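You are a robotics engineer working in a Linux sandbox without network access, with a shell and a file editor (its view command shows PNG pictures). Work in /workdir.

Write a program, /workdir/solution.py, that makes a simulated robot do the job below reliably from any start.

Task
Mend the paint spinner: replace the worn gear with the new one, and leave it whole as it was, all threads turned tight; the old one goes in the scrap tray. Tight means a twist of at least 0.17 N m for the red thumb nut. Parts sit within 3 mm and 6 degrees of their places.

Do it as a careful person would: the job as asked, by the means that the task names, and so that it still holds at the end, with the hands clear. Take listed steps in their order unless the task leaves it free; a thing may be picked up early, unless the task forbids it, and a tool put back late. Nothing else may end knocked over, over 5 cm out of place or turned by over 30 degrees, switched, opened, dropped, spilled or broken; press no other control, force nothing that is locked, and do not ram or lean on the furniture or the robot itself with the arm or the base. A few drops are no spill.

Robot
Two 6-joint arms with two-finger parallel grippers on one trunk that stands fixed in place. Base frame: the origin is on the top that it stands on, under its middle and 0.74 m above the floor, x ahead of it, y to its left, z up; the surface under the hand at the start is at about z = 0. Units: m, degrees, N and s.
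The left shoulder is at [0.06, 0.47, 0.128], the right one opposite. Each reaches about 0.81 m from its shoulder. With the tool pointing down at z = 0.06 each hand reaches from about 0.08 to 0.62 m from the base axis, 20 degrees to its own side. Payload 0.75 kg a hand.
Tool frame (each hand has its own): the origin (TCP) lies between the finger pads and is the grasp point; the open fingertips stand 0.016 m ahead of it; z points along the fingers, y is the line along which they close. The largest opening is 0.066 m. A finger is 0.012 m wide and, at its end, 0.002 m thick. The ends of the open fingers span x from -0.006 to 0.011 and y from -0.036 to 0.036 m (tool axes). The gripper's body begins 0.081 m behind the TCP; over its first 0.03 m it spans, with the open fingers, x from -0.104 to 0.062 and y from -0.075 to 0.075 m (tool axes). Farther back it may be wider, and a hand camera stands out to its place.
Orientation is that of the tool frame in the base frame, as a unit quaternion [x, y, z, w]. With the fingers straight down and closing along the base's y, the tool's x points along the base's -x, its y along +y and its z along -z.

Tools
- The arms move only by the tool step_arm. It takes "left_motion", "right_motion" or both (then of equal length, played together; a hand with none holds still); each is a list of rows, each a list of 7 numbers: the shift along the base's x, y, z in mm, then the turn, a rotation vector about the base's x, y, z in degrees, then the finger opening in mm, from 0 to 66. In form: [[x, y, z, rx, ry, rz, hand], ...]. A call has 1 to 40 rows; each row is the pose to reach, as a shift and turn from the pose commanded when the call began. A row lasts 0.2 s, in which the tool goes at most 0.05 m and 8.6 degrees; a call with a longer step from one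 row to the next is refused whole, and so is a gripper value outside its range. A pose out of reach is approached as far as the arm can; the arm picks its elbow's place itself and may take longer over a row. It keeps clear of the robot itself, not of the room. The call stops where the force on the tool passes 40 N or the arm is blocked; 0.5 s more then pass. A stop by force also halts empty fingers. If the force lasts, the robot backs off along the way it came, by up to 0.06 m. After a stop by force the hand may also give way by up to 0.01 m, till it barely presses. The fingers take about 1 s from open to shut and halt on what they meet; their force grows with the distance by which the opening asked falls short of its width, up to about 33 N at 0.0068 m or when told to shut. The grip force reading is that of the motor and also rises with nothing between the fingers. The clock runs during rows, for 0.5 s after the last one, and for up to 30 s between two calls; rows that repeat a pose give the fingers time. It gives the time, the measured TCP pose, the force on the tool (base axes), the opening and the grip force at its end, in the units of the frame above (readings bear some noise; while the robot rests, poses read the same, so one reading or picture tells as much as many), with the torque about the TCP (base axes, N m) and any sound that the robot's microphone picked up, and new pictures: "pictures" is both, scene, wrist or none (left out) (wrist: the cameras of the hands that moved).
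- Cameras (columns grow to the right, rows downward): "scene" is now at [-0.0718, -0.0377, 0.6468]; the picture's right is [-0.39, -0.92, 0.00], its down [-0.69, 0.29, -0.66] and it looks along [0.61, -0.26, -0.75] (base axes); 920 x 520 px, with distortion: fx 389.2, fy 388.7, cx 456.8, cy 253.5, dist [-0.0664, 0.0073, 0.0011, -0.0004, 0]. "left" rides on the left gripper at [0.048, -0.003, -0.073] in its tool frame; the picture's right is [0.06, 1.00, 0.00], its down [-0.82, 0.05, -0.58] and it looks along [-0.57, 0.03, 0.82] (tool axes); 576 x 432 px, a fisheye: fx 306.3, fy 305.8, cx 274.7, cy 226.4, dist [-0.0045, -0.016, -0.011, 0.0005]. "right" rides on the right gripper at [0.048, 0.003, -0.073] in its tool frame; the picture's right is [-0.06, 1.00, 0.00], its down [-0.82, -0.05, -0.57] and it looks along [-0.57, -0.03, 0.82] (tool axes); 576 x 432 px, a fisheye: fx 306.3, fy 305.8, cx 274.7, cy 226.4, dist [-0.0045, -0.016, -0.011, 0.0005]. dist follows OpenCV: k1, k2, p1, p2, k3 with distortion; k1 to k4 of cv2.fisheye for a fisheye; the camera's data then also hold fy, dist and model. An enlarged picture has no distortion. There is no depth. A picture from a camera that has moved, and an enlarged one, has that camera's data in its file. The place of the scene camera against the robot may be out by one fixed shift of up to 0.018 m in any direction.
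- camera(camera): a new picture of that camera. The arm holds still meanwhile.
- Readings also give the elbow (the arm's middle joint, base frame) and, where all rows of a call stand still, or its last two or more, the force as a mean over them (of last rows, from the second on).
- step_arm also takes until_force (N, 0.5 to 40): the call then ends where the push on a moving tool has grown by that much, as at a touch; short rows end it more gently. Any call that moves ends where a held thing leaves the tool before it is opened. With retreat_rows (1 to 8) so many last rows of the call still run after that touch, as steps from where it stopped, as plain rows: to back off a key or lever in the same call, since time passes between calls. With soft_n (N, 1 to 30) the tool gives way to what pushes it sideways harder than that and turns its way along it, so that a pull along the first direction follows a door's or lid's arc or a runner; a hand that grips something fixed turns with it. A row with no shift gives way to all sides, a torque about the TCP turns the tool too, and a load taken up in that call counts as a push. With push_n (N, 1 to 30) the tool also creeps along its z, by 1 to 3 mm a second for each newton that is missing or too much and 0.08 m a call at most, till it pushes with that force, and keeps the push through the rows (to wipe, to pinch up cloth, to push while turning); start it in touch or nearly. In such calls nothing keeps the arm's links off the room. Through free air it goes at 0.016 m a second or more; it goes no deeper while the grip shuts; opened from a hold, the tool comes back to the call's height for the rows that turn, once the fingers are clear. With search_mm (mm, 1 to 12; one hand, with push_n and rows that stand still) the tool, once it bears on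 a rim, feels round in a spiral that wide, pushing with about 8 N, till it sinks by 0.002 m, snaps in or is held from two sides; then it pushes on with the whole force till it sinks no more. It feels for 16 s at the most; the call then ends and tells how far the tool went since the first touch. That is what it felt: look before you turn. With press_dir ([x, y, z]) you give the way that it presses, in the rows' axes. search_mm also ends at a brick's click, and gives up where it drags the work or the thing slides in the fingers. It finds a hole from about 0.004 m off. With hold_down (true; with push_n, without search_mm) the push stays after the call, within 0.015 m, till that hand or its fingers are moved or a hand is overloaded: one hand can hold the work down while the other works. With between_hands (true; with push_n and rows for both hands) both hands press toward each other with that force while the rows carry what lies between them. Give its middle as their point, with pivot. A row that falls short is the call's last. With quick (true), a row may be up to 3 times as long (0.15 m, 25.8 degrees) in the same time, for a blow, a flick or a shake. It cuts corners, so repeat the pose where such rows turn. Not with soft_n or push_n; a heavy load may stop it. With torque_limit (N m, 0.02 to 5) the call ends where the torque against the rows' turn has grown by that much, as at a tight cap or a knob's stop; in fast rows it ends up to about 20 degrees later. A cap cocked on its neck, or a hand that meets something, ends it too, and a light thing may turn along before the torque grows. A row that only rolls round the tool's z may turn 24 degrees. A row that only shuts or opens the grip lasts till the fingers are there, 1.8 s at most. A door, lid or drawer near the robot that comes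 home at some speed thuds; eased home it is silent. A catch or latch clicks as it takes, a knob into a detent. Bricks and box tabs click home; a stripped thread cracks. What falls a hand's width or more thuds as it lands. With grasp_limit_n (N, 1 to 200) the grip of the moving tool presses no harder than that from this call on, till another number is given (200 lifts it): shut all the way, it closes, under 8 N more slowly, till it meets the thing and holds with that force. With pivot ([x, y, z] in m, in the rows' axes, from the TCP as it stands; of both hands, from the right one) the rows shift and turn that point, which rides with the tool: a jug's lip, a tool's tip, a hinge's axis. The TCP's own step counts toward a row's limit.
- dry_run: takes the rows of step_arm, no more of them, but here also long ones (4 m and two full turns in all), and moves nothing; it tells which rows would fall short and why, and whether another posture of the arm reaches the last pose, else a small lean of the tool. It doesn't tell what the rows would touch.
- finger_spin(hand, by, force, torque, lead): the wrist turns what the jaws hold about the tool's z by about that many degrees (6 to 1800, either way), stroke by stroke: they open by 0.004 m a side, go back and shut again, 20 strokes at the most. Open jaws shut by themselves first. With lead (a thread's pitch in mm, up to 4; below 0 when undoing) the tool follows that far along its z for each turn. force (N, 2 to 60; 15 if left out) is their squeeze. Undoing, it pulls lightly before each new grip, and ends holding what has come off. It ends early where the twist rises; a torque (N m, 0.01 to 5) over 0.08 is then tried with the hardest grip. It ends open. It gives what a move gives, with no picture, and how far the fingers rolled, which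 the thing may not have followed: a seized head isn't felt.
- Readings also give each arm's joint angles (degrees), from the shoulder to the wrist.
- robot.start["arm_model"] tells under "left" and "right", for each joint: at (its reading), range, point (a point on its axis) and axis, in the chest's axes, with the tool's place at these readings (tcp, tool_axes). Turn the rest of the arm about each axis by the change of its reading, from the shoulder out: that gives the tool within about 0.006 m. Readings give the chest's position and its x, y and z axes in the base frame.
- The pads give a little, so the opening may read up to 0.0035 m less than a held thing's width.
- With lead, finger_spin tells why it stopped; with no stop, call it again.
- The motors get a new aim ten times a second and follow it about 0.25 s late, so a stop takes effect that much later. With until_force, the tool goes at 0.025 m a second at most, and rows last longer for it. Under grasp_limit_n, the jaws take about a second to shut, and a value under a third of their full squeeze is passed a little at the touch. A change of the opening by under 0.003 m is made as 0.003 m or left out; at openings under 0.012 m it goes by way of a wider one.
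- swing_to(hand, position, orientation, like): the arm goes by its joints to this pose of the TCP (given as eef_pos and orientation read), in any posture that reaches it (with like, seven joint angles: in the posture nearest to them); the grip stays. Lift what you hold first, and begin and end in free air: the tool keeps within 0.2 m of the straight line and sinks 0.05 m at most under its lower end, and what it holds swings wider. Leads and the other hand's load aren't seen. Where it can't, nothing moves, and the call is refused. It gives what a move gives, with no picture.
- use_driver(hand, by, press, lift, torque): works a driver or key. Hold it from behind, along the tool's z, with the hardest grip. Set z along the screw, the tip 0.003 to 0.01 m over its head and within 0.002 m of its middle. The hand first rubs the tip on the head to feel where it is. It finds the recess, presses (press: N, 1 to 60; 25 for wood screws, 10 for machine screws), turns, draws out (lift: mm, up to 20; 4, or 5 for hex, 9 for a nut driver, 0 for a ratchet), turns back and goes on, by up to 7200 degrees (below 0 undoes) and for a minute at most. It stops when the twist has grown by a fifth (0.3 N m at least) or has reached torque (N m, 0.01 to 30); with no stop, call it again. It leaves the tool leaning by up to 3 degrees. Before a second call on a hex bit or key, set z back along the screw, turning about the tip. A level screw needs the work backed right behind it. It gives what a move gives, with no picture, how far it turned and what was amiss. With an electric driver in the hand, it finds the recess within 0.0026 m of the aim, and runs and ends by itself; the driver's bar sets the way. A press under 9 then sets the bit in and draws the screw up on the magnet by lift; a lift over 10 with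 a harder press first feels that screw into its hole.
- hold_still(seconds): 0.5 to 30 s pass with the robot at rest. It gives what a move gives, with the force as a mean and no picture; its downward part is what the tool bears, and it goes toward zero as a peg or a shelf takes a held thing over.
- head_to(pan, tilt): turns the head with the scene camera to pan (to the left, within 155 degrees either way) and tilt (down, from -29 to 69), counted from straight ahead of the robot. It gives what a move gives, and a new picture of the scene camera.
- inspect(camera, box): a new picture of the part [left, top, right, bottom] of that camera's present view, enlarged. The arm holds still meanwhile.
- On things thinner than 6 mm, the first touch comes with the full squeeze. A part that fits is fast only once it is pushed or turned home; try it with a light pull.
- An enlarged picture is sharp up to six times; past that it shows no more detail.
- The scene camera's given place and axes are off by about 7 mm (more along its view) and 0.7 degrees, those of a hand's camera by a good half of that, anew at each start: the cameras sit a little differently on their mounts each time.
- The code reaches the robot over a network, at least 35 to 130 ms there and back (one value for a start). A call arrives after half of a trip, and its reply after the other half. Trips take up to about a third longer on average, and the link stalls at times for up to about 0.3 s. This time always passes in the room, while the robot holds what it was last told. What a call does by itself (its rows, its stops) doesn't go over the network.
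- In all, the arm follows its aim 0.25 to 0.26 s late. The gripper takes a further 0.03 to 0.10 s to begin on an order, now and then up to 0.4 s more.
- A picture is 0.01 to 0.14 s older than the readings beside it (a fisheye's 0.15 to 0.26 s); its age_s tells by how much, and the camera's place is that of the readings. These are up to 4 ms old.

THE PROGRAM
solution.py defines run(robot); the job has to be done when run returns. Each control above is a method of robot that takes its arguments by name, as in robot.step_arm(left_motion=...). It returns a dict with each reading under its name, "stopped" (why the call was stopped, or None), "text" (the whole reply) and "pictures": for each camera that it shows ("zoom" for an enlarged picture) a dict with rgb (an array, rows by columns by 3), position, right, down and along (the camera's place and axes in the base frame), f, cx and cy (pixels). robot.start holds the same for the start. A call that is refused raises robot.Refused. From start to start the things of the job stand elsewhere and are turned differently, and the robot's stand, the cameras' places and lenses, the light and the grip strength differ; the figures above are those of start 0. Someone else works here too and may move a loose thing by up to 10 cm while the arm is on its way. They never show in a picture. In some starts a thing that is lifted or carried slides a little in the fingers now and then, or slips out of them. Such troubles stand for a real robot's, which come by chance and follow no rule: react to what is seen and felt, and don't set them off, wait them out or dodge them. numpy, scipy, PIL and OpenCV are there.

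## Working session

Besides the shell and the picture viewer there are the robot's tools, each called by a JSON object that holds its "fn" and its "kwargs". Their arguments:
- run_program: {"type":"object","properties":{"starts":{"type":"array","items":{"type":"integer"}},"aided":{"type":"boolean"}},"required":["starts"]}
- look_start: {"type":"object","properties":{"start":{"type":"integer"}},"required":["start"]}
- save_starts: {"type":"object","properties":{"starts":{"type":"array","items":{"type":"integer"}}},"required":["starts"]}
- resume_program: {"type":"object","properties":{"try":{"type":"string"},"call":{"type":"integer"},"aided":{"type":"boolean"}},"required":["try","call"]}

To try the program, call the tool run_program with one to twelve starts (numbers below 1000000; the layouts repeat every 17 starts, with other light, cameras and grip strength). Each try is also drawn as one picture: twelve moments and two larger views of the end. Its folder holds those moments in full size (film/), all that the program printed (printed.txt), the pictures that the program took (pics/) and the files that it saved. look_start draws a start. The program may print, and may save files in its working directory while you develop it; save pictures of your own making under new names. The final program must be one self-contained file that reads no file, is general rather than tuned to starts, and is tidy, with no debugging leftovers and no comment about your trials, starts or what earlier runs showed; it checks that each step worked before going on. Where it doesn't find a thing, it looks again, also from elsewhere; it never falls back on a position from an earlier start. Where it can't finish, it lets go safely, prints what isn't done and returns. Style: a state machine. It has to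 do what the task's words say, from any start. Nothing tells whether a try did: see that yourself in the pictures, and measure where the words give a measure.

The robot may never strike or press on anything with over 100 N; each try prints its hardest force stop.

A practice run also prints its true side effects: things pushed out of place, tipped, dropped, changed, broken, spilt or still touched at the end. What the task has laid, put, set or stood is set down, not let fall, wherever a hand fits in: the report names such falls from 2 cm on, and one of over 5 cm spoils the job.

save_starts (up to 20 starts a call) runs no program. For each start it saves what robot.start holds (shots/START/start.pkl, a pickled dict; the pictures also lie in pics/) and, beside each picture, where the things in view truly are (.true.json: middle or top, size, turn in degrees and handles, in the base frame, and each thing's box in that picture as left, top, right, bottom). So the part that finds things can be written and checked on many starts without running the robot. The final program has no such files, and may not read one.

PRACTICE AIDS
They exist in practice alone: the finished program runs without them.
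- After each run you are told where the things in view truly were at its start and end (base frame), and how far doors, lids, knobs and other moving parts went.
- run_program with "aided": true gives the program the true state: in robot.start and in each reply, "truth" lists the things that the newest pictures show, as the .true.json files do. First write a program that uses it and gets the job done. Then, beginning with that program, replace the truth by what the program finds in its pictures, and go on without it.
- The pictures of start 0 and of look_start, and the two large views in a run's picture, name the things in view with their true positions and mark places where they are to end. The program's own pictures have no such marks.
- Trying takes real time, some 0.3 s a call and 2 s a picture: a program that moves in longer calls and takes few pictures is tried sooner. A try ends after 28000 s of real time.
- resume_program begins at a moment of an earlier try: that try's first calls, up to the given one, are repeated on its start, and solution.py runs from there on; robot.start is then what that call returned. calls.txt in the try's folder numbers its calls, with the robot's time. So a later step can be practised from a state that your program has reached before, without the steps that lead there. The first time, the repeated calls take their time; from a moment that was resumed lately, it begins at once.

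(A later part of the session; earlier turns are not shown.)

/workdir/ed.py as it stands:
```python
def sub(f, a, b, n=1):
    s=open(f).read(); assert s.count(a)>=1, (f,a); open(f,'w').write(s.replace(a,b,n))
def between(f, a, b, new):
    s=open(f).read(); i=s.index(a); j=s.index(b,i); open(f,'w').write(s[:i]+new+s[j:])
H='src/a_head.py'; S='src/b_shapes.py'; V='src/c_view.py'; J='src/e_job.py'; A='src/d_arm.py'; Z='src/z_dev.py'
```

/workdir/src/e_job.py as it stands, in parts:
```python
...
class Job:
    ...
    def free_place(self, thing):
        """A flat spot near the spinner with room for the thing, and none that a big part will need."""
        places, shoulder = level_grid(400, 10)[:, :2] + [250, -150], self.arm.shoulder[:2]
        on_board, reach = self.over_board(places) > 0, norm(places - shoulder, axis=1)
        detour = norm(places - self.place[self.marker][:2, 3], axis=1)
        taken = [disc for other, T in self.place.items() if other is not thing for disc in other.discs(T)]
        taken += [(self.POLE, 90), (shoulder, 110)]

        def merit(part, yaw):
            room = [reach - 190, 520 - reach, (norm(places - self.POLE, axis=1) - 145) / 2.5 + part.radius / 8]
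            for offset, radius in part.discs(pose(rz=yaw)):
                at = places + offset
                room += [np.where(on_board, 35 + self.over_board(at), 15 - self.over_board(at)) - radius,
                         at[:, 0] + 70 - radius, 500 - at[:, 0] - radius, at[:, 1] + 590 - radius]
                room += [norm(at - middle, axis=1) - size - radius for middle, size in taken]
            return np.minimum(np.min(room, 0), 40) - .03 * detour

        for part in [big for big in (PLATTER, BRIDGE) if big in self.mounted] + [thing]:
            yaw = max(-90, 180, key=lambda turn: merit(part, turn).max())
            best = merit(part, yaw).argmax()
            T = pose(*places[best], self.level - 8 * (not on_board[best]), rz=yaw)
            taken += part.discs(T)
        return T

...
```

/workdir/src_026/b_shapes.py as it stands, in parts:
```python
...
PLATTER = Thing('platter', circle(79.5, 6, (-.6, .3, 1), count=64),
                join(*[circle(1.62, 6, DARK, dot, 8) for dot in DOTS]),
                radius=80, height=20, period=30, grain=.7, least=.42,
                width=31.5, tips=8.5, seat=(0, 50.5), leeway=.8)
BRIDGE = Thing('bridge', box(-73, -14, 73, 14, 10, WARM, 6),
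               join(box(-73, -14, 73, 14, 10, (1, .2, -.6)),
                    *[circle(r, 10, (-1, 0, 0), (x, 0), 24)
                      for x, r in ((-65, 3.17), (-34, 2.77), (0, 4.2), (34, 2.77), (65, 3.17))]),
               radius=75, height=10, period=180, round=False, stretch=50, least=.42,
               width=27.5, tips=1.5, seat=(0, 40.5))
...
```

View /workdir/park.png

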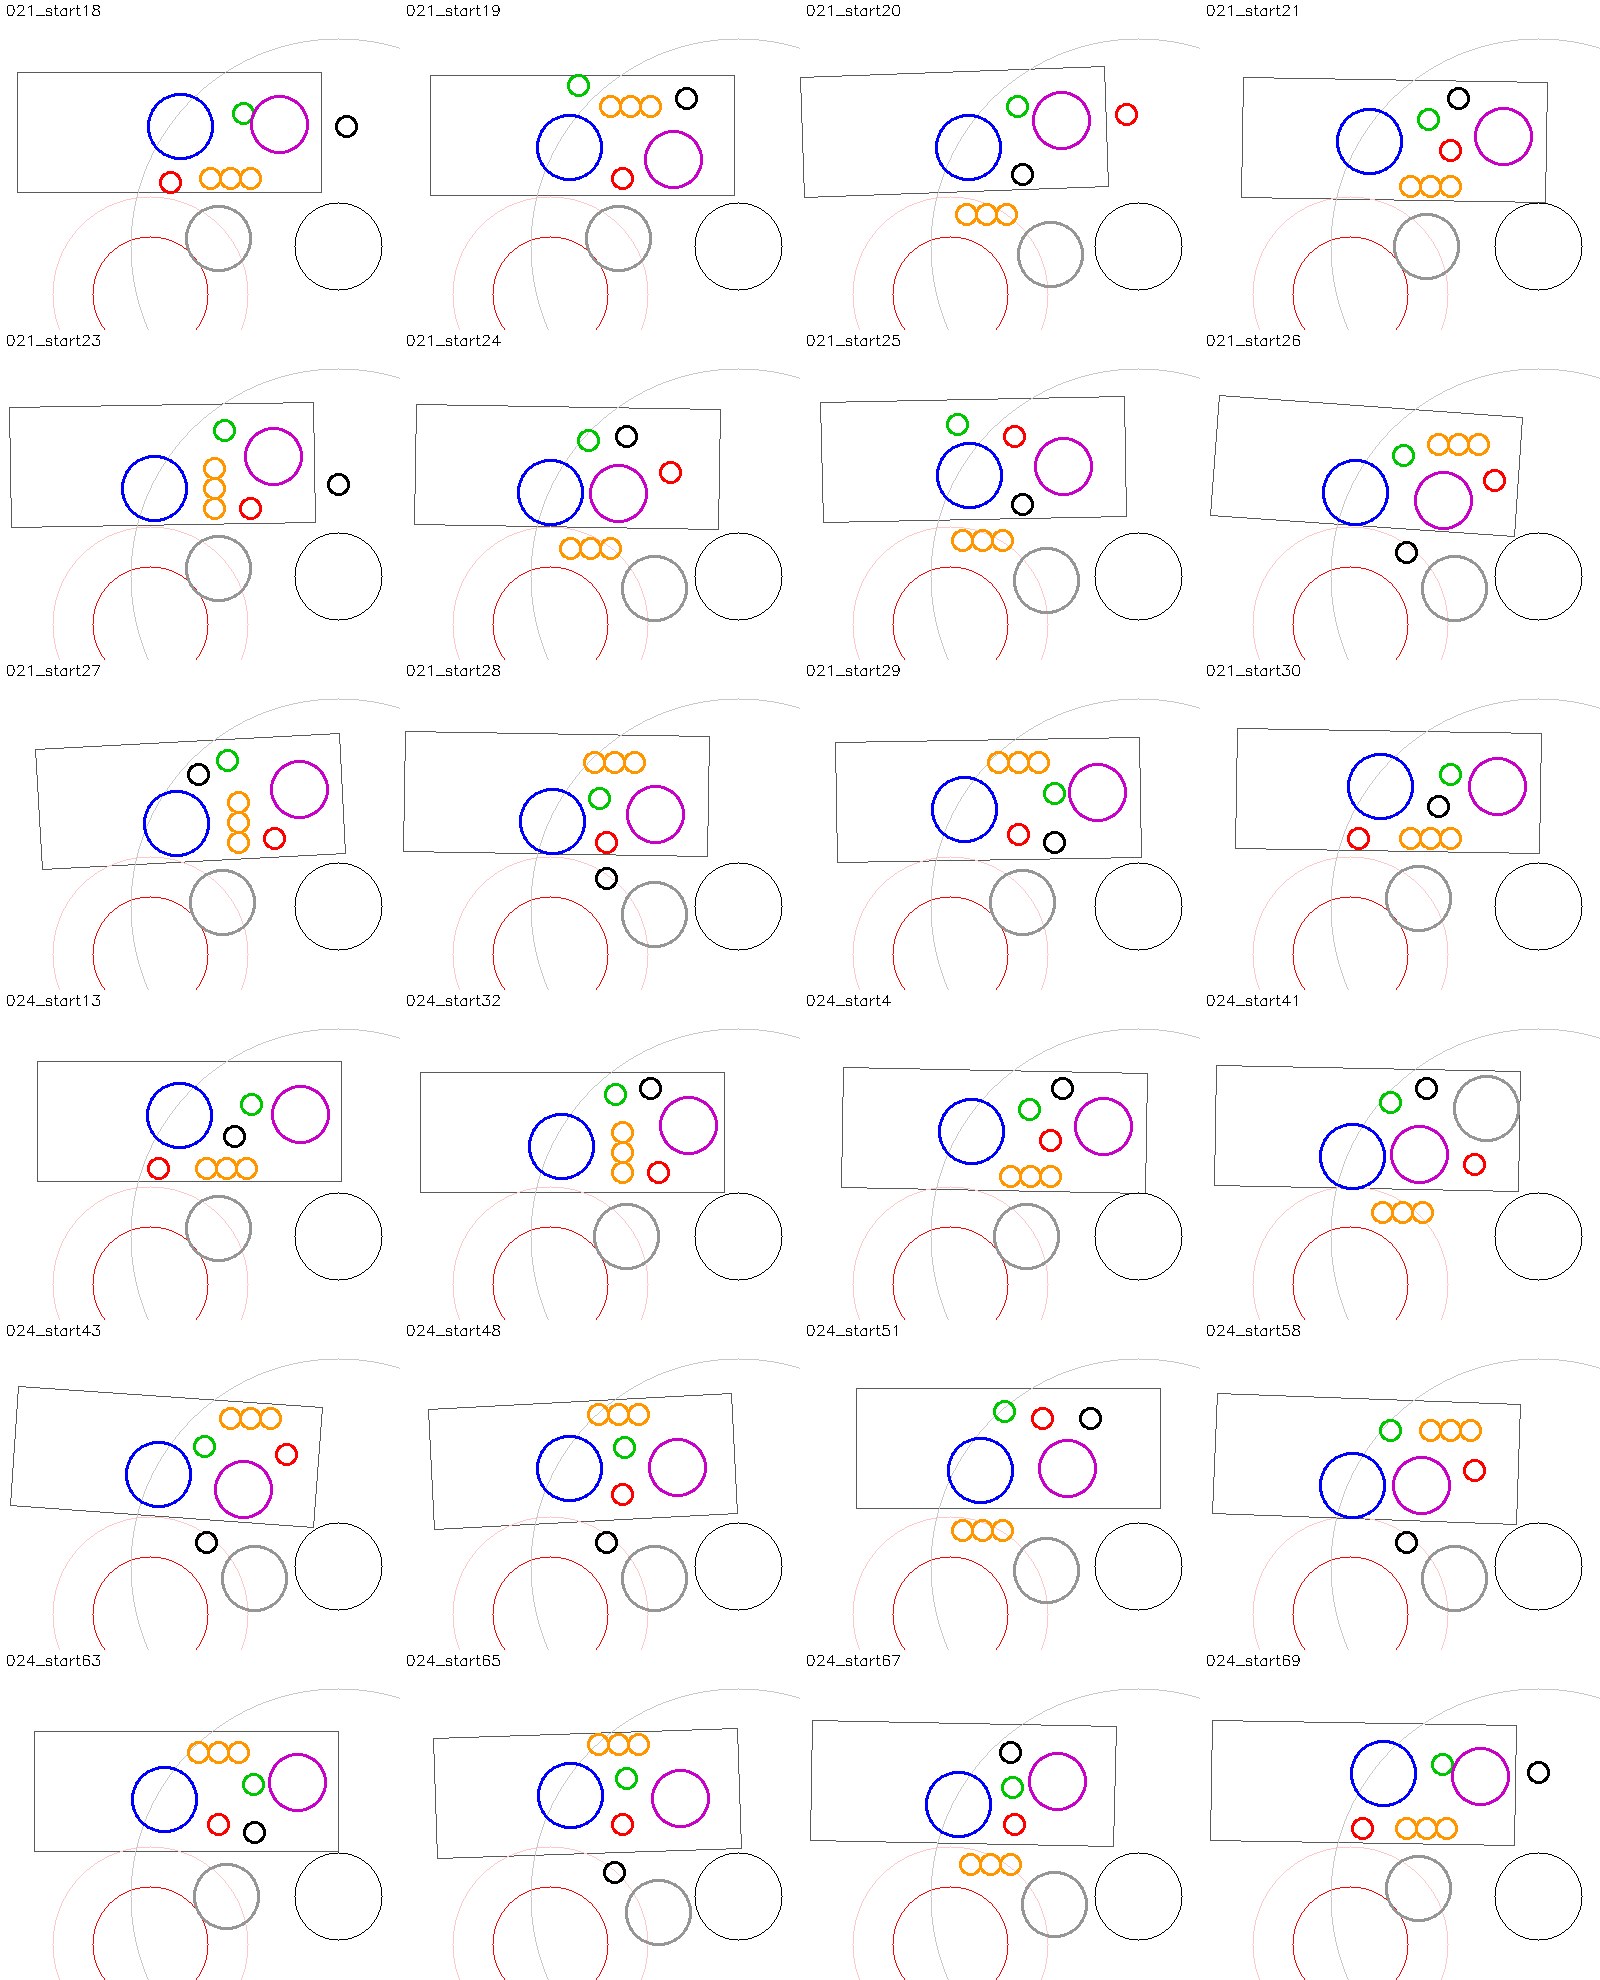

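```bash
cd /workdir; cat > e1.py <<'E'
from ed import *
sub(J,"(norm(places - self.POLE, axis=1) - 145) / 2.5 + part.radius / 8]","norm(places - self.POLE, axis=1) - 190]")
sub(J,"""        taken += [(self.POLE, 90), (shoulder, 110)]
""","""        taken += [(shoulder, 110)]
""")
sub(J,"[big for big in (PLATTER, BRIDGE) if big in self.mounted] + [thing]","[big for big in (PLATTER, BRIDGE) if big in self.mounted and big.radius > thing.radius] + [thing]")
E
PYTHONPATH=. python3 e1.py; python3 park.py
```

```text
021_start18  red n  220  -50 room  35 pole 284  platt   90 -180 room  46 pole 234  bridg  240 -210 room  40 pole 366  black  360 -490 room  66 pole 645
021_start19  red n  230 -180 room  40 pole 341  platt   80 -190 room  45 pole 236  bridg  410 -200 room  39 pole 510  black  430 -340 room  40 pole 596
021_start20  red n  390 -440 room  48 pole 629  platt   90 -180 room  46 pole 234  bridg  240 -250 room  39 pole 390  black  290 -450 room  48 pole 570
021_start21  red n  300 -250 room  40 pole 438  platt   60 -200 room  45 pole 233  bridg  210 -200 room  40 pole 336  black  430 -270 room  39 pole 559
021_start23  red n  230 -250 room  40 pole 382  platt   80 -190 room  47 pole 236  bridg  280 -160 room  40 pole 375  black  290 -470 room  77 pole 586
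021_start24  red n  320 -300 room  38 pole 484  platt   70 -190 room  45 pole 230  bridg  410 -240 room  40 pole 527  black  230 -310 room  38 pole 424
021_start25  red n  410 -160 room  44 pole 496  platt   90 -180 room  43 pole 234  bridg  310 -500 room 120 pole 622  black  240 -180 room  40 pole 349
021_start26  red n  300 -360 room  39 pole 509  platt   50 -210 room  47 pole 237  bridg  390 -270 room  40 pole 524  black  290 -480 room  68 pole 594
021_start27  red n  230 -310 room  40 pole 424  platt   70 -190 room  47 pole 230  bridg  270 -220 room  40 pole 396  black  390 -120 room  28 pole 465
021_start28  red n  220 -140 room  37 pole 313  platt   80 -190 room  43 pole 236  bridg  420 -160 room  43 pole 505  black  430 -310 room  48 pole 579
021_start29  red n  240 -170 room  40 pole 344  platt   70 -190 room  58 pole 230  bridg  420 -170 room  39 pole 509  black  220 -260 room  40 pole 382
021_start30  red n  230  -20 room  35 pole 290  platt   90 -180 room  46 pole 234  bridg  240 -210 room  40 pole 366  black  440 -190 room  28 pole 534
024_start13  red n  230  -20 room  37 pole 290  platt   90 -180 room  46 pole 234  bridg  240 -210 room  44 pole 366  black  440 -190 room  29 pole 534
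024_start32  red n  220 -270 room  40 pole 388  platt   60 -200 room  56 pole 233  bridg  270 -180 room  40 pole 375  black  430 -250 room  35 pole 550
024_start4  red n  300 -250 room  40 pole 438  platt   60 -200 room  45 pole 233  bridg  210 -200 room  40 pole 336  black  430 -280 room  42 pole 564
024_start41  red n  240 -310 room  40 pole 431  platt   70 -190 room  41 pole 230  bridg  400 -250 room  42 pole 523  black  320 -360 room  42 pole 523
024_start43  red n  340 -340 room  41 pole 524  platt   60 -200 room  42 pole 233  bridg  430 -250 room  38 pole 550  black  420 -390 room  38 pole 618
024_start48  red n  240 -180 room  40 pole 349  platt   70 -190 room  65 pole 230  bridg  440 -170 room  36 pole 528  black  430 -390 room  43 pole 626
024_start51  red n  430 -230 room  45 pole 541  platt   90 -180 room  73 pole 234  bridg  430 -400 room  40 pole 632  black  340 -430 room  40 pole 587
024_start58  red n  300 -310 room  40 pole 475  platt   60 -200 room  50 pole 233  bridg  400 -250 room  43 pole 523  black  350 -390 room  42 pole 565
024_start63  red n  240 -170 room  40 pole 344  platt   60 -200 room  63 pole 233  bridg  420 -170 room  40 pole 509  black  220 -260 room  40 pole 382
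024_start65  red n  430 -240 room  41 pole 545  platt   60 -200 room  35 pole 233  bridg  200 -190 room  35 pole 322  black  430 -390 room  43 pole 626
024_start67  red n  220 -150 room  40 pole 317  platt   80 -190 room  40 pole 236  bridg  290 -470 room 104 pole 586  black  420 -150 room  37 pole 502
024_start69  red n  230  -30 room  41 pole 291  platt   80 -190 room  45 pole 236  bridg  230 -190 room  41 pole 346  black  370 -470 room  45 pole 637
[ 35. 284.  35. 230.  35. 322.  28. 350.] [ 40. 412.  49. 234.  46. 460.  44. 542.]
```

View /workdir/park.png

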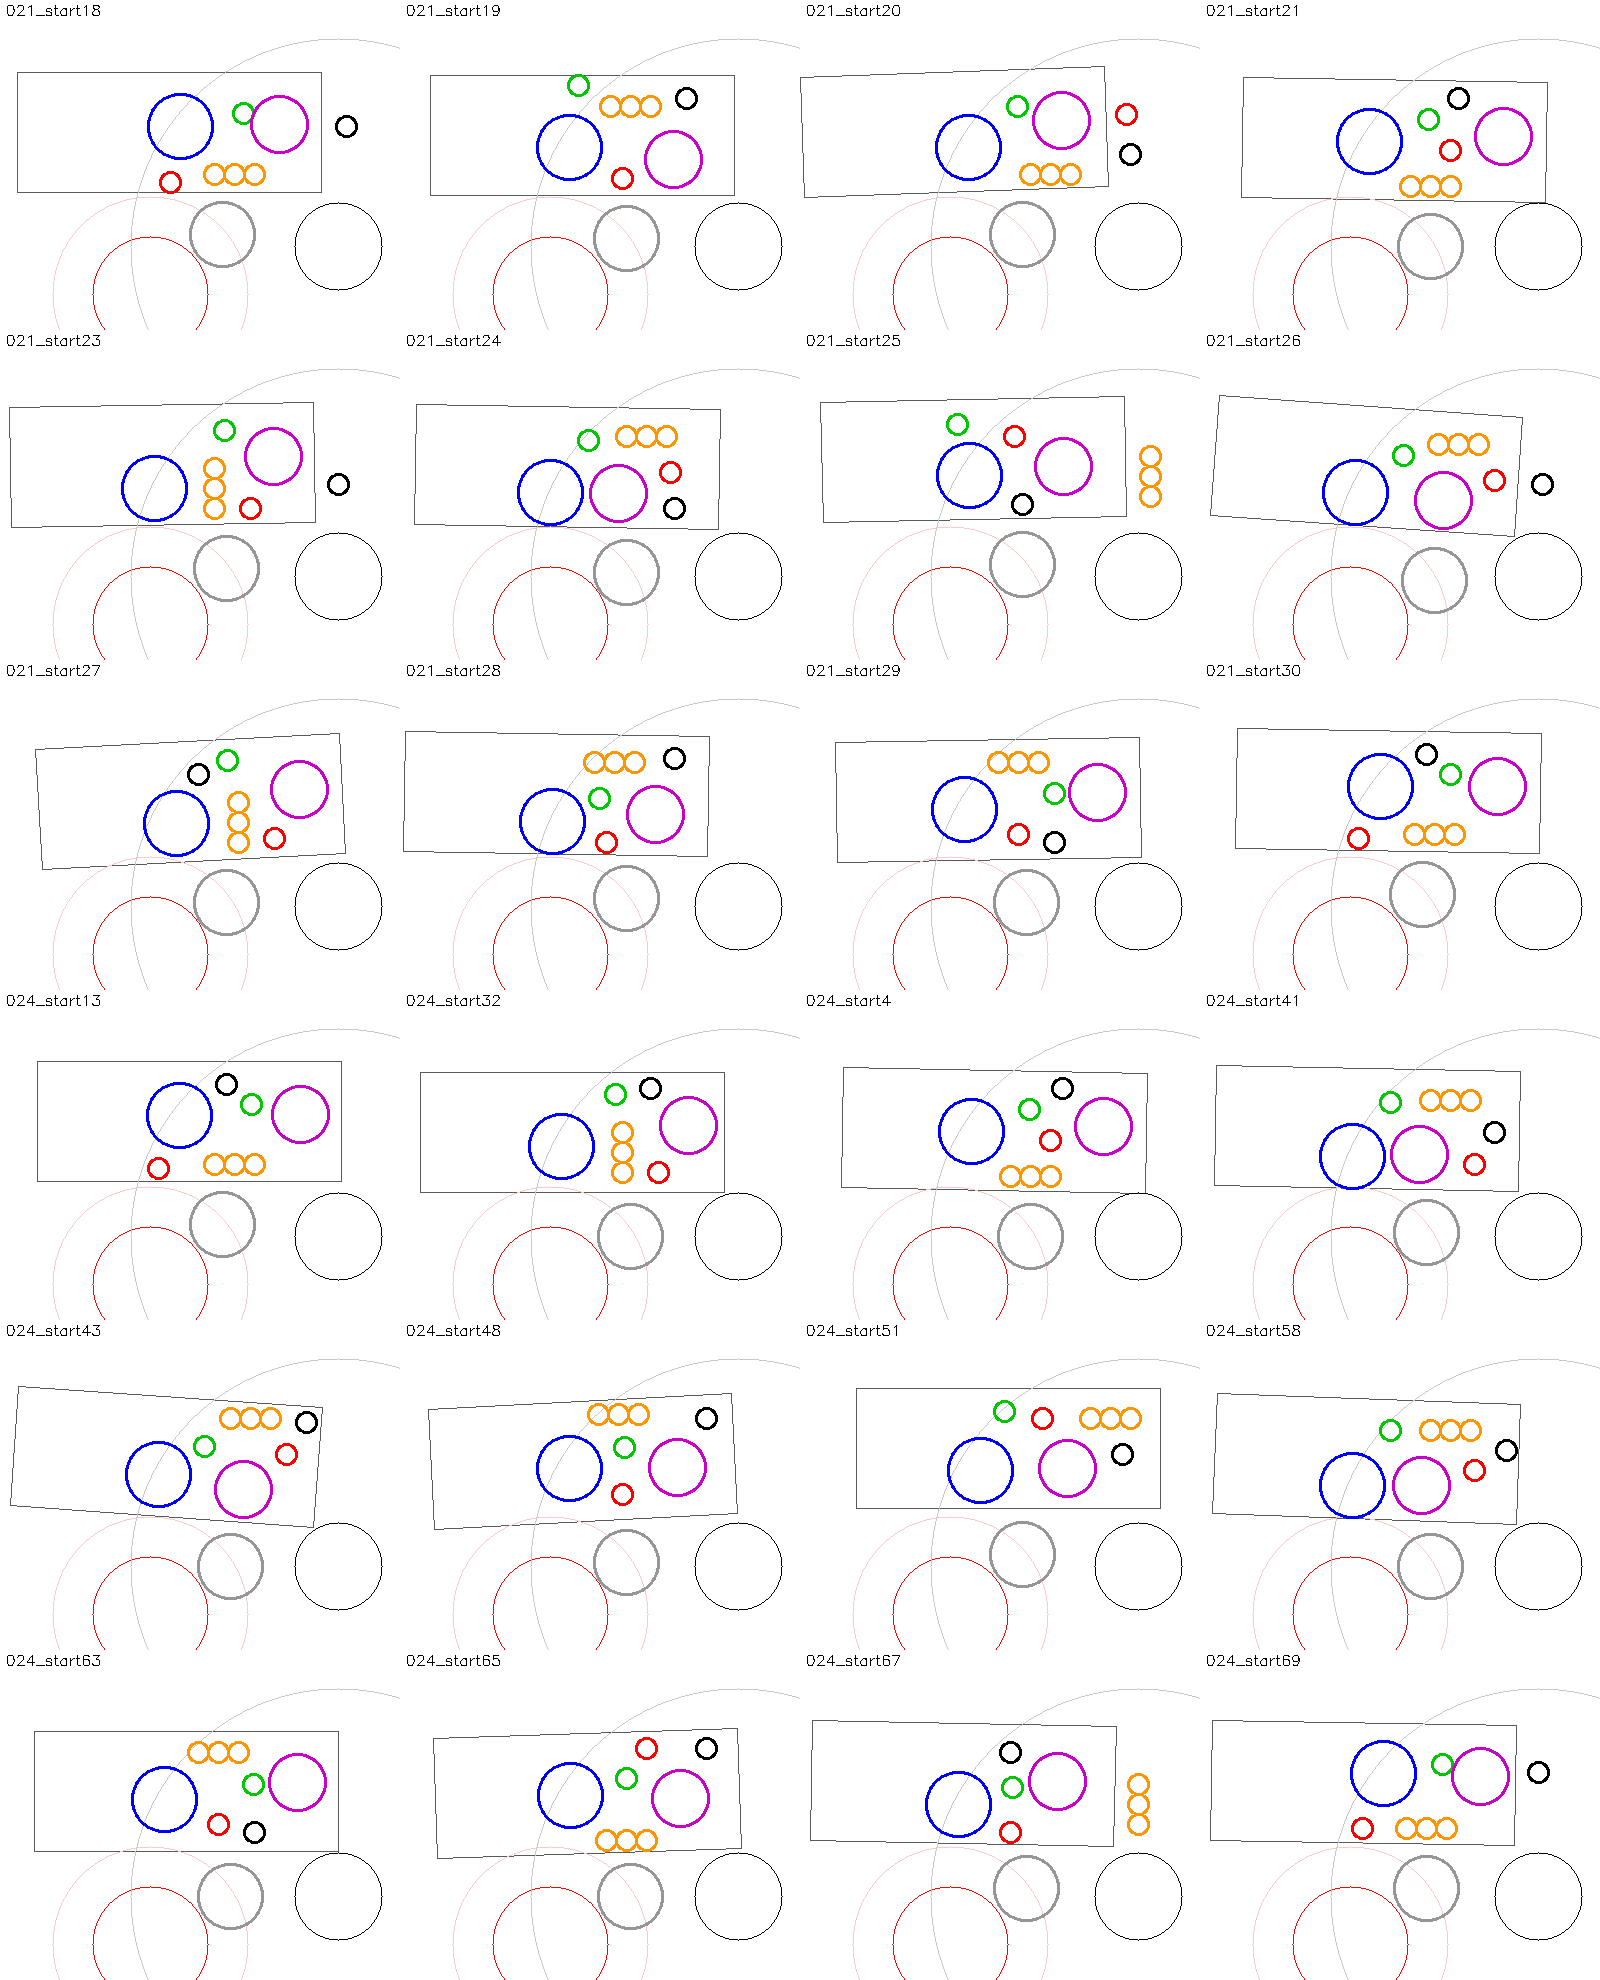

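```bash
cd /workdir; for s in 4 48 58 63 67 69; do echo == $s; awk '/STATE PICK red nut/{n++} n==2' runs/024_start$s/printed.txt | awk '/STATE FIT/{exit} 1' | grep 'see red\|hold\|grip' | cut -c1-130; done; for s in 4 63 69 13; do echo == $s; awk '/STATE PICK bridge/{n++} n==2' runs/024_start$s/printed.txt | awk '/STATE FIT/{exit} 1' | grep 'see bridge\|hold\|grip' | cut -c1-130; done; ls runs/024_start63/v*red.png | head -20; cat vt.py | head -40
```

```text
== 4
[378 619s]   see red nut m 0.66 [ 298.4 -253.3   13.3] tilt [-1.6  0.8] yaw -89.6 d [-0.5  0.   1.2] 1.9s
[381 626s]   see red nut m 0.80 [ 298.2 -252.1    9.5] tilt [-0.1 -0.3] yaw -89.3 d [-0.1  1.3 -3.9] 0.3s
[385 636s]   see red nut m 0.82 [ 298.4 -252.3    9.5] tilt [-0.1 -0.4] yaw -89.2 d [ 0.2 -0.3  0.1] 0.3s
[389 640s]     grip [ 298.1 -251.7   28.7] e [-0.3   0.   -0.39 -0.04  0.11  0.  ] w 23.7 F [-0.9, -0.2, -0.6] q7 -0.4 tw -0.03
[391 644s]   see red nut m 0.74 [ 299.  -251.9  114.3] tilt [-0.5  0.4] yaw -89.4 d [-0.1  0.7 -0.7] 0.3s
[391 644s]   hold [-0.1 -0.2 19.9] tilt [ 0.1 -0.8] yaw 2.0
== 48
[363 533s]   see red nut m 0.73 [ 239.8 -182.2   14.2] tilt [-0.2  1.2] yaw -90.3 d [-0.8 -0.2  1.9] 0.2s
[366 538s]   see red nut m 0.93 [ 240.3 -181.1   10.1] tilt [0.1 0.1] yaw -89.9 d [ 0.4  1.1 -4.1] 0.3s
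[369 545s]   see red nut m 0.91 [ 240.3 -181.2    9.9] tilt [0.2 0.2] yaw -90.0 d [-0.  -0.1 -0.2] 0.3s
[372 549s]     grip [ 239.5 -182.    29.8] e [-0.9  -0.49 -0.   -0.16  0.3  -0.1 ] w 23.8 F [-1.8, -2.9, 0.3] q7 -0.5 tw -0.07
[374 552s]   see red nut m 0.87 [ 240.9 -180.9  115.1] tilt [ 0.2 -0.4] yaw -90.0 d [-0.7 -0.1 -0.6] 0.3s
[374 552s]   hold [-0.7  0.3 20.5] tilt [-0.2  0.5] yaw -1.7
== 58
[371 547s]   see red nut m 0.71 [ 399.4 -201.6   11.5] tilt [-0.8  0.8] yaw -89.7 d [-0.7  0.2  0.9] 0.5s
[374 553s]   see red nut m 0.84 [ 399.5 -201.7    8.5] tilt [0.1 0. ] yaw -89.3 d [ 0.1 -0.  -3. ] 0.3s
[377 559s]   see red nut m 0.87 [ 399.6 -201.9    8.4] tilt [0.2 0.3] yaw -89.4 d [ 0.1 -0.2 -0.1] 0.3s
[379 563s]   see red nut m 0.84 [ 399.6 -202.     8.4] tilt [0.1 0.1] yaw -89.3 d [-0.  -0.1 -0. ] 0.3s
[382 567s]     grip [ 401.9 -202.    27.6] e [ 0.59  0.07 -0.32 -0.03 -0.25 -0.01] w 23.5 F [-1.7, -0.2, 0.7] q7 -0.2 tw 0.01
[384 570s]   see red nut m 0.76 [ 400.1 -201.8  114.3] tilt [ 0. -0.] yaw -88.4 d [ 1.  -1.  -1.1] 0.2s
[384 570s]   hold [ 1.6  0.2 20.3] tilt [0.2 0.2] yaw -2.6
== 63
[367 602s]   see red nut m 0.60 [ 239.6 -169.6   13.9] tilt [ 0.2 -0.7] yaw -89.5 d [-0.3 -0.6  2.2] 1.7s
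[370 610s]   see red nut m 0.70 [ 240.  -169.2    9.9] tilt [-0.6  0.2] yaw -90.4 d [ 0.4  0.4 -4. ] 0.3s
[372 613s]   see red nut m 0.77 [ 240.  -169.3    9.7] tilt [ 0.7 -0.3] yaw -89.7 d [-0.1 -0.1 -0.1] 0.2s
[374 617s]   see red nut m 0.79 [ 240.2 -168.9    9.6] tilt [-0.4 -0.3] yaw -90.2 d [ 0.3  0.4 -0.2] 0.3s
[376 620s]   see red nut m 0.78 [ 240.  -169.2    9.7] tilt [ 0.6 -0.4] yaw -89.5 d [-0.2 -0.3  0.1] 0.3s
[379 624s]     grip [ 239.3 -170.3   28.9] e [-0.09 -0.82  0.13 -0.22  0.14  0.15] w 23.0 F [-2.9, -3.1, 0.6] q7 0.7 tw 0.01
[381 628s]   see red nut m 0.78 [ 240.7 -167.3  113.9] tilt [ 0.2 -0. ] yaw -90.5 d [ 0.2  0.7 -0.6] 0.3s
[381 628s]   hold [-1.9  0.2 19.7] tilt [0.4 0.4] yaw -1.1
== 67
[428 685s]   see red nut m 0.66 [ 239.8 -160.    12.9] tilt [-0.7 -0. ] yaw -89.5 d [-0.6 -0.1  1.5] 1.7s
[431 692s]   see red nut m 0.79 [ 240.2 -159.9    9.3] tilt [0.1 0.2] yaw -89.6 d [ 0.4  0.1 -3.6] 0.3s
[433 695s]   see red nut m 0.81 [ 240.4 -159.4    9. ] tilt [ 0.5 -0.3] yaw -89.4 d [ 0.2  0.5 -0.3] 0.3s
[437 700s]     grip [ 240.4 -158.5   28.1] e [ 0.01  1.1   0.31  0.31 -0.09 -0.26] w 23.8 F [0.5, 1.2, 0.2] q7 0.4 tw -0.10
[439 703s]   see red nut m 0.87 [ 239.4 -161.   113.8] tilt [ 0.3 -0.6] yaw -89.7 d [-0.5  0.7 -0.9] 0.2s
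[439 703s]   hold [ 0.4  0.3 20. ] tilt [-0.6  0.8] yaw -0.5
== 69
[368 607s]   see red nut m 0.62 [227.5 -30.   12. ] tilt [1.2 0.3] yaw -88.8 d [-0.6 -0.1  0.4] 1.9s
[371 614s]   see red nut m 0.83 [228.  -29.6   8.6] tilt [0.1 0.2] yaw -89.2 d [ 0.5  0.4 -3.4] 0.2s
[373 618s]   see red nut m 0.82 [227.9 -29.6   8.2] tilt [0.5 0.2] yaw -89.2 d [-0.2 -0.  -0.4] 0.3s
[376 622s]     grip [227.2 -31.1  26.8] e [-0.29 -1.3  -0.56 -0.41 -0.   -0.  ] w 23.1 F [-0.8, -1.6, 0.4] q7 0.4 tw -0.01
[378 625s]   see red nut m 0.80 [227.6 -28.2 114.8] tilt [ 0.2 -0.1] yaw -89.6 d [-0.   0.9 -1.2] 0.3s
[378 625s]   hold [-2.6  0.3 19.7] tilt [-0.3  0.1] yaw -1.5
== 4
[305 497s]   see bridge m 0.63 [ 210.9 -224.    14. ] tilt [-0.   0.1] yaw -89.9 d [-0.  -3.1  4.6] 5.5s
[308 508s]   see bridge m 0.70 [ 210.6 -221.     9.1] tilt [-0.3  0.5] yaw -89.9 d [-0.2  3.1 -4.9] 0.5s
[311 515s]   see bridge m 0.75 [ 210.5 -221.4    9.3] tilt [-0.5  0.6] yaw -89.9 d [-0.2 -0.4  0.2] 0.3s
[313 518s]   see bridge m 0.76 [ 210.8 -221.1    9.2] tilt [-0.8  0.6] yaw -90.0 d [ 0.4  0.2 -0.1] 0.3s
[316 522s]     grip [ 207.5 -219.6   26.7] e [-0.91 -0.1   0.01 -0.07  0.24 -0.16] w 27.4 F [-1.5, -2.7, 0.0] q7 -29.6 tw -0.07
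[318 525s]   see bridge m 0.80 [ 208.1 -221.5  117.1] tilt [0.1 0.7] yaw -90.4 d [-3.   0.2 -0.5] 0.3s
[318 525s]   hold [ 1.1 -0.3 18. ] tilt [-0.6  0.1] yaw 0.3
== 63
[300 490s]   see bridge m 0.61 [ 423.8 -171.1   12.8] tilt [0.3 1.4] yaw -90.1 d [ 0.3 -0.7  1.4] 5.6s
[303 501s]   see bridge m 0.70 [ 423.6 -170.     9.1] tilt [0.8 0.2] yaw -90.1 d [-0.2  1.1 -3.7] 0.5s
[305 505s]   see bridge m 0.72 [ 423.7 -170.2    9.4] tilt [0.6 0.4] yaw -90.1 d [ 0.1 -0.2  0.3] 0.3s
[309 510s]     grip [ 423.5 -166.9   25.8] e [ 0.03 -0.42  0.15 -0.25  0.07 -0.01] w 27.6 F [-1.3, -1.1, 0.2] q7 -50.3 tw -0.04
[311 513s]   see bridge m 0.83 [ 421.3 -171.8  118.3] tilt [1.4 0.1] yaw -90.5 d [-0.4  0.1 -0.6] 0.3s
[311 513s]   hold [ 3.1  0.  17. ] tilt [-0.3  0.5] yaw 0.2
== 69
[299 486s]   see bridge m 0.61 [ 229.8 -190.    11.5] tilt [0.6 1.9] yaw -90.0 d [ 0.4 -1.2  2.9] 5.4s
[302 496s]   see bridge m 0.73 [ 230.1 -189.4    8.8] tilt [0.1 0.8] yaw -90.1 d [ 0.3  0.6 -2.7] 0.3s
[307 510s]   see bridge m 0.75 [ 229.8 -189.3    8.3] tilt [-0.   0.7] yaw -90.1 d [-0.2  0.1 -0.5] 0.3s
[310 514s]     grip [ 230.7 -187.    25.5] e [ 0.    0.1  -0.01  0.08 -0.08  0.16] w 27.6 F [0.8, -0.8, 2.3] q7 -30.2 tw 0.03
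[312 517s]   see bridge m 0.79 [ 230.6 -189.7  113.9] tilt [-2.   0.6] yaw -90.3 d [ 1.5  0.  -0.8] 0.3s
[312 517s]   hold [ 2.  -0.5 18. ] tilt [-0.6 -2. ] yaw 0.2
== 13
[287 456s]   see bridge m 0.66 [ 230.2 -189.    12.1] tilt [-1.   1.7] yaw -90.0 d [-0.2 -0.9  2.9] 5.3s
[290 466s]   see bridge m 0.78 [ 230.1 -187.9    8.7] tilt [-1.4  0.5] yaw -90.0 d [-0.1  1.1 -3.3] 0.3s
[292 470s]   see bridge m 0.81 [ 230.3 -188.     8.7] tilt [-1.9  0.5] yaw -89.8 d [ 0.3 -0.1 -0.1] 0.3s
[296 475s]     grip [ 229.4 -185.7   26.6] e [ 0.01 -0.01  0.3  -0.08  0.08 -0.01] w 27.6 F [1.2, 2.4, 0.2] q7 -28.9 tw -0.06
[298 478s]   see bridge m 0.81 [ 229.  -188.6  116.6] tilt [-1.   0.5] yaw -90.0 d [-0.4 -0.5 -0. ] 0.3s
[298 478s]   hold [ 2.6 -0.2 18. ] tilt [-0.2 -0. ] yaw 0.2
runs/024_start63/v0026_red.png
runs/024_start63/v0030_red.png
runs/024_start63/v0033_red.png
runs/024_start63/v0038_red.png
runs/024_start63/v0040_red.png
runs/024_start63/v0044_red.png
runs/024_start63/v0050_red.png
runs/024_start63/v0056_red.png
runs/024_start63/v0062_red.png
runs/024_start63/v0068_red.png
runs/024_start63/v0074_red.png
runs/024_start63/v0080_red.png
runs/024_start63/v0086_red.png
runs/024_start63/v0095_red.png
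runs/024_start63/v0098_red.png
runs/024_start63/v0103_red.png
runs/024_start63/v0105_red.png
runs/024_start63/v0114_red.png
runs/024_start63/v0367_red.png
runs/024_start63/v0370_red.png
import pickle,json,numpy as np,cv2,time
for f in ('a_head','b_shapes','c_view'): exec(open(f'/workdir/src/{f}.py').read())
np.set_printoptions(precision=2,suppress=True,linewidth=170)
def from_cam(d):
    T=d['T']; p=dict(rgb=d['rgb'],right=T[:3,0],down=T[:3,1],along=T[:3,2],position=T[:3,3]/1000,f=d['fx'],fy=d['fy'],cx=d['cx'],cy=d['cy'])
    if d['model']!='pinhole': p.update(model=d['model'],dist=d['dist'])
    return View(p)
def load(f):
    f=f.replace('.png','').replace('.json',''); p=json.load(open(f+'.json')); p['rgb']=cv2.imread(f+'.png')[...,::-1].copy(); return View(p)
def draw(v,T,M,k=1.3,col=(0,255,0),im=None):
    if im is None:
        im=v.rgb[...,::-1].copy(); im[v.hidden>0]=im[v.hidden>0]//2+np.uint8([60,0,60])
        im=cv2.resize(im,None,fx=k,fy=k,interpolation=cv2.INTER_CUBIC)
    _,u,n,ok=v.trace(T,M); ok&=v.shows(u)[0]
    for p in u[ok]: cv2.circle(im,tuple(int(x) for x in ((p+.5)*k-.5)*16),16,col,-1,cv2.LINE_AA,4)
    return im
def tile(ims,cols,out='view/s.png',k=1):
    h=max(i.shape[0] for i in ims); w=max(i.shape[1] for i in ims); S=np.zeros((-(-len(ims)//cols)*h,cols*w,3),np.uint8)
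    for j,i in enumerate(ims): S[j//cols*h:j//cols*h+i.shape[0],j%cols*w:j%cols*w+i.shape[1]]=i
    cv2.imwrite('/workdir/'+out,cv2.resize(S,None,fx=k,fy=k,interpolation=cv2.INTER_AREA))
def desc(T): return '%s tilt %s yaw %.1f'%(T[:3,3],T[:2,2]*57.3,heading(T[:3,0]))
def bundle(views,Ts,model,g0,gs,prior,reaches):
    g=np.array(g0,float); V=np.zeros((len(views),6)); m=len(g)
    for reach in reaches:
        obs=[]
        for v,T,x in zip(views,Ts,V):
            M=model(g); _,u,n,ok=v.trace(T@pose(*x),M); ok&=v.shows(u)[0]; obs.append((ok,)+v.edges(T@pose(*x),M,reach))
        def f(x):
            M=model(x[:m]); r=[]
            for k,(v,T,(ok,_,u,n,_,w)) in enumerate(zip(views,Ts,obs)):
                y=x[m+6*k:m+6*k+6]; e=((v.project(apply(T@pose(*y),M[ok,:3]))-u)*n).sum(1); s=reach/4
                r+=[np.sqrt(w)*np.sign(e)*s*np.sqrt(np.log1p((e/s)**2)),y/prior]
            return np.concatenate(r+[(x[:m]-g0)/gs])
        r=least_squares(f,np.r_[g,V.ravel()],max_nfev=12); g=r.x[:m]; V=r.x[m:].reshape(-1,6)
    print('geom',g,'rms %.3f'%np.sqrt(np.mean(r.fun**2)))
    return g,[T@pose(*v) for T,v in zip(Ts,V)]
O=[(n,T,from_cam(a),from_cam(b)) for n,T,a,b in pickle.load(open('/workdir/runs/016_start0/out.pkl','rb'))]
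```

```bash
cd /workdir; grep -H ' see ' runs/024*/printed.txt runs/021*/printed.txt | python3 -c "
import sys,re
for l in sys.stdin:
    m=re.search(r'runs/(\S+)/printed.txt:\[(\d+).*see (.*) m (\S+) (.*)',l)
    if float(m[4])<.57: print(m[1],m[2],m[3],m[4],m[5][:80])
" | sort -k3,3 -k5n | head -80
```

```text
024_start48 260 black gear 0.13 [ 457.  -267.     4.7] tilt [-0.7  0.1] yaw -90.4 d [ 24.2 -27.5  -3.4] 2.5s
024_start48 252 black gear 0.14 [ 432.5 -244.9   19.6] tilt [-1.1  1.4] yaw -87.6 d [-0.3 -5.3 11.5] 1.3s
021_start20 157 bridge 0.56 [ 140.3 -137.6  117.5] tilt [ 0.1 -0.1] yaw -89.9 d [-0.4 -0.2 -0.2] 4.0s
021_start23 305 bridge 0.16 [ 281.7 -158.5    6.7] tilt [0.8 0.8] yaw -178.9 d [ 3.4  0.1 -2.5] 0.8s
021_start23 313 bridge 0.19 [ 275.9 -159.    14.9] tilt [-1.6  0.5] yaw -178.5 d [-2.5 -0.4  5.6] 4.0s
021_start25 153 bridge 0.55 [145.1 -46.6 117. ] tilt [-0.  1.] yaw -89.9 d [ 0.7  4.6 -2.6] 3.9s
021_start25 349 bridge 0.54 [149.4 -52.4 118.7] tilt [-0.   1.6] yaw -90.1 d [ 0.7  4.7 -2.1] 3.5s
024_start51 148 bridge 0.56 [ 149.6 -141.8  111.9] tilt [-0.5  2. ] yaw -90.4 d [ 0.3  6.6 -3. ] 4.6s
024_start51 314 bridge 0.52 [ 148.  -154.4  116.4] tilt [2.5 0.1] yaw -89.6 d [-0.1  0.3  0.1] 4.3s
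021_start26 262 new gear 0.14 [ 383.5 -109.5   17. ] tilt [-1.3  1.1] yaw 3.4 d [27.  24.6  7.1] 1.8s
021_start25 233 new gear 0.15 [427.9 -40.2  19.3] tilt [ 0.  -0.9] yaw 0.1 d [-11.  -20.7   8.9] 1.5s
021_start25 225 new gear 0.16 [442.2 -13.8  14. ] tilt [0.3 0. ] yaw 0.3 d [3.2 5.8 3.6] 0.9s
021_start26 254 new gear 0.17 [ 364.4 -125.4   10.1] tilt [2.7 0.6] yaw -1.6 d [7.9 8.7 0.3] 1.0s
024_start41 254 new gear 0.18 [367.7 -86.2  18.9] tilt [-1.9  1.2] yaw -1.8 d [-30.   12.2  10.8] 2.2s
021_start29 229 new gear 0.19 [ 338.6 -288.3   26.8] tilt [0.2 1.2] yaw -0.3 d [  4.8 -30.6  17.6] 1.5s
024_start41 246 new gear 0.22 [390.6 -95.7  10.4] tilt [-1.8  0.9] yaw -0.0 d [-7.1  2.8  2.3] 1.3s
021_start29 221 new gear 0.23 [ 332.9 -261.8    9.3] tilt [-0.9 -0.7] yaw -0.1 d [-0.9 -4.1  0.1] 0.9s
021_start19 333 platter 0.11 [  81.9 -231.8    4.7] tilt [2.8 1.5] yaw -81.1 d [2.8 7.9 3.9] 0.9s
021_start19 341 platter 0.10 [  73.2 -233.1    3.8] tilt [-1.5  2. ] yaw -91.5 d [-5.9  6.6  3. ] 1.9s
021_start24 552 platter 0.18 [269.  -10.4  57.9] tilt [ 1.2 -0.2] yaw -111.6 d [-2.8 -3.4  1.6] 2.2s
021_start24 572 platter 0.20 [399.5  18.   58.5] tilt [ 2.1 -0.5] yaw -108.9 d [ 0.5 -2.8  1.3] 2.1s
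021_start24 583 platter 0.17 [ 549.  -106.8   64. ] tilt [-0.7 -0.6] yaw -102.2 d [ -9.9 -32.6   6.8] 2.0s
021_start24 588 platter 0.18 [395.9  17.   60. ] tilt [-0.8  1.2] yaw -110.4 d [-3.  -3.9  2.8] 2.2s
021_start24 599 platter 0.19 [559.1 -70.2  51. ] tilt [-0.4 -0.4] yaw -103.6 d [ 0.2  4.  -6.2] 2.2s
021_start24 604 platter 0.22 [401.5  17.6  56.5] tilt [ 2.1 -0.9] yaw -106.2 d [ 2.6 -3.2 -0.6] 2.2s
021_start24 615 platter 0.17 [563.  -77.5  55.5] tilt [-1.7 -0.5] yaw -119.4 d [ 4.1 -0.8 -1.6] 2.1s
021_start24 620 platter 0.20 [401.   21.4  55. ] tilt [ 0.4 -0.8] yaw -109.4 d [ 2.1  0.5 -2.1] 2.1s
021_start24 634 platter 0.19 [406.7  13.4  60.4] tilt [-1.1 -1.3] yaw -130.1 d [ 7.7 -7.4  3.2] 2.1s
021_start24 645 platter 0.18 [560.9 -69.6  50.8] tilt [-1.  -0.4] yaw -104.1 d [ 1.9  7.1 -6.4] 2.1s
021_start24 650 platter 0.19 [398.3  17.8  57. ] tilt [ 0.3 -1.2] yaw -109.9 d [-0.6 -3.  -0.1] 2.1s
021_start24 661 platter 0.18 [564.5 -85.6  41.2] tilt [ 0.8 -0.4] yaw -119.3 d [  5.6 -11.4 -16. ] 2.2s
021_start24 666 platter 0.18 [406.3  14.3  59.8] tilt [-0.9 -1.1] yaw -130.8 d [ 7.4 -6.6  2.7] 2.3s
021_start24 677 platter 0.21 [518.1 -77.6  76.2] tilt [0.9 2.5] yaw -105.7 d [-40.8  -1.   19. ] 2.1s
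024_start4 14 platter 0.55 [334.9 -26.9  54.5] tilt [-0.6 -0.8] yaw -3.3 d [3.2 0.5 0.2] 2.5s
024_start51 25 platter 0.56 [299.7 -77.   56.9] tilt [-0.   0.1] yaw -6.8 d [ 0.3  0.  -0. ] 2.0s
024_start65 373 red nut 0.04 [130.7  -3.9  23.5] tilt [0.2 0.6] yaw -84.6 d [19.2 25.9 22.6] 1.9s
024_start65 365 red nut 0.10 [112.  -31.3   1.8] tilt [0.7 2.2] yaw -90.5 d [ 0.5 -1.5  0.8] 1.1s
021_start18 340 spinner 0.53 [358.  -74.7   6.8] tilt [ 0.1 -0.2] yaw -82.6 d [-0.1  0.2 -0. ] 2.6s
021_start20 328 spinner 0.53 [304.5 -47.3   8.8] tilt [ 0.1 -0.2] yaw -91.9 d [ 0.9 -0.  -0.2] 2.7s
021_start25 136 spinner 0.52 [310.7 -47.6   8.6] tilt [ 0.4 -0.1] yaw -91.0 d [0.  0.  0.2] 3.2s
021_start25 251 spinner 0.51 [311.  -47.4   8.4] tilt [ 0.1 -0.1] yaw -91.6 d [0.2 0.1 0.2] 1.9s
021_start25 261 spinner 0.54 [310.8 -47.4   8.2] tilt [-0.1 -0. ] yaw -91.9 d [0.1 0.1 0.1] 2.2s
021_start25 267 spinner 0.53 [310.9 -47.4   8.2] tilt [ 0.1 -0.2] yaw -90.9 d [ 0.1  0.  -0.1] 2.1s
021_start25 276 spinner 0.53 [310.9 -47.4   8. ] tilt [-0.1 -0. ] yaw -91.8 d [ 0.1  0.2 -0.2] 1.8s
021_start25 284 spinner 0.53 [310.7 -47.4   8.1] tilt [ 0.1 -0.1] yaw -91.2 d [-0.3  0.1 -0.1] 1.8s
021_start25 374 spinner 0.51 [310.7 -47.6   8. ] tilt [-0.1 -0.2] yaw -90.9 d [-0.2  0.2 -0.2] 3.0s
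021_start25 378 spinner 0.48 [310.7 -47.9   8.5] tilt [-0.1 -0.2] yaw -90.9 d [-2.8 -0.2  0.3] 3.0s
021_start25 382 spinner 0.50 [310.8 -48.1   8.1] tilt [-0.1 -0.2] yaw -90.9 d [-0.2 -0.3 -0.1] 3.0s
021_start25 386 spinner 0.49 [310.5 -48.    8.1] tilt [-0.1 -0.1] yaw -90.9 d [-0.4 -0.3 -0.1] 3.0s
021_start25 390 spinner 0.48 [309.9 -49.1   8.1] tilt [0. 0.] yaw -90.9 d [ 1.5 -1.3 -0.1] 3.0s
021_start25 395 spinner 0.47 [310.7 -47.6   8.2] tilt [-0.1 -0.3] yaw -90.9 d [-0.2  0.1 -0. ] 3.0s
021_start25 399 spinner 0.50 [311.3 -48.1   8.1] tilt [-0.3 -0.1] yaw -90.9 d [-2.1 -0.3 -0.1] 3.0s
021_start25 403 spinner 0.49 [309.7 -48.8   8.3] tilt [ 0. -0.] yaw -90.9 d [-1.2 -1.1  0.1] 3.0s
021_start25 407 spinner 0.48 [310.7 -47.8   8.3] tilt [-0.1 -0.3] yaw -90.9 d [-0.2 -0.1  0.1] 2.7s
021_start25 411 spinner 0.49 [310.3 -48.3   8.7] tilt [-0. -0.] yaw -90.8 d [ 1.9 -0.5  0.5] 2.9s
021_start25 413 spinner 0.20 [ 227.7 -135.2   -2.7] tilt [-0.8  0.5] yaw 68.2 d [ -3.2 -25.  -10.9] 3.0s
021_start25 418 spinner 0.50 [311.  -47.5   8.3] tilt [-0.1 -0.2] yaw -90.9 d [0.1 0.3 0.1] 2.9s
021_start25 422 spinner 0.49 [310.9 -47.4   8.3] tilt [-0.  -0.1] yaw -90.8 d [-2.5  0.3  0.1] 2.9s
021_start25 426 spinner 0.53 [310.5 -48.2   8.3] tilt [ 0. -0.] yaw -90.8 d [-2.9 -0.5  0.1] 2.7s
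021_start26 153 spinner 0.54 [269.3 -13.4   8.4] tilt [ 0.2 -0.2] yaw -79.7 d [ 1.3  2.1 -0.7] 3.1s
024_start13 142 spinner 0.51 [361.3 -73.1   7.2] tilt [ 0.2 -0.2] yaw -105.8 d [ 0.1  0.6 -0.3] 3.4s
024_start13 237 spinner 0.55 [361.3 -73.1   7.3] tilt [-0.3 -0.1] yaw -105.9 d [ 0.   0.5 -0.1] 2.5s
024_start13 318 spinner 0.44 [361.5 -73.5   7.4] tilt [-0.3  0.1] yaw -105.8 d [-0.1 -0.3 -0.2] 3.3s
024_start32 142 spinner 0.46 [282.9 -28.1   4.6] tilt [0.5 0.1] yaw -123.9 d [-0.3  0.7 -0.4] 3.4s
024_start32 323 spinner 0.49 [283.9 -28.2   3.7] tilt [ 0.5 -1.4] yaw -123.8 d [ 0.8 -0.1 -1.1] 3.7s
024_start32 371 spinner 0.47 [282.9 -28.    5.1] tilt [-0.  -0.1] yaw -123.9 d [-1.   0.3  1.4] 3.1s
024_start4 347 spinner 0.49 [321.4 -54.8   7.9] tilt [-0.3 -0.1] yaw -88.8 d [ 0.  -0.7  0.2] 3.2s
024_start41 145 spinner 0.47 [257.9  -5.3   4.9] tilt [ 0.5 -0.3] yaw -104.0 d [-1.   0.3 -0.1] 3.5s
024_start51 132 spinner 0.54 [299.7 -76.8   6.5] tilt [ 0.1 -0.3] yaw -96.7 d [ 0.1  0.2 -0.2] 3.5s
024_start51 251 spinner 0.56 [300.1 -76.8   6.7] tilt [-0.2 -0.1] yaw -96.7 d [ 0.5 -0.1  0. ] 2.4s
024_start51 335 spinner 0.47 [299.8 -76.7   6.6] tilt [-0.1 -0.1] yaw -96.7 d [-0.3  0.3 -0. ] 3.5s
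024_start63 334 spinner 0.52 [299.7 -36.9   7.3] tilt [ 0.2 -0. ] yaw -61.1 d [ 0.   0.1 -0.1] 3.3s
024_start65 147 spinner 0.56 [312.6 -50.2   6.9] tilt [ 0.2 -0.4] yaw -81.6 d [ 0.6  0.7 -0.4] 3.6s
024_start67 234 spinner 0.56 [291.3 -22.3   6.2] tilt [-0.4 -0.3] yaw -79.1 d [1.7 0.5 0. ] 2.4s
024_start67 240 spinner 0.55 [289.4 -22.4   6.7] tilt [ 0.1 -0.3] yaw -80.6 d [-1.9 -0.1  0.5] 2.5s
024_start67 246 spinner 0.56 [289.7 -22.6   6.4] tilt [ 0.1 -0.1] yaw -78.5 d [ 0.3 -0.2 -0.2] 2.5s
024_start67 263 spinner 0.55 [289.8 -22.6   6.7] tilt [0.  0.1] yaw -80.3 d [ 0.2 -0.3  0.2] 2.5s
024_start67 395 spinner 0.55 [289.7 -22.3   6.4] tilt [-0.1 -0.1] yaw -79.3 d [ 0.2 -0.1  0.1] 3.1s
024_start69 335 spinner 0.50 [365.9 -84.2   6.9] tilt [-0. -0.] yaw -83.0 d [0.6 0.4 0.4] 3.5s
```

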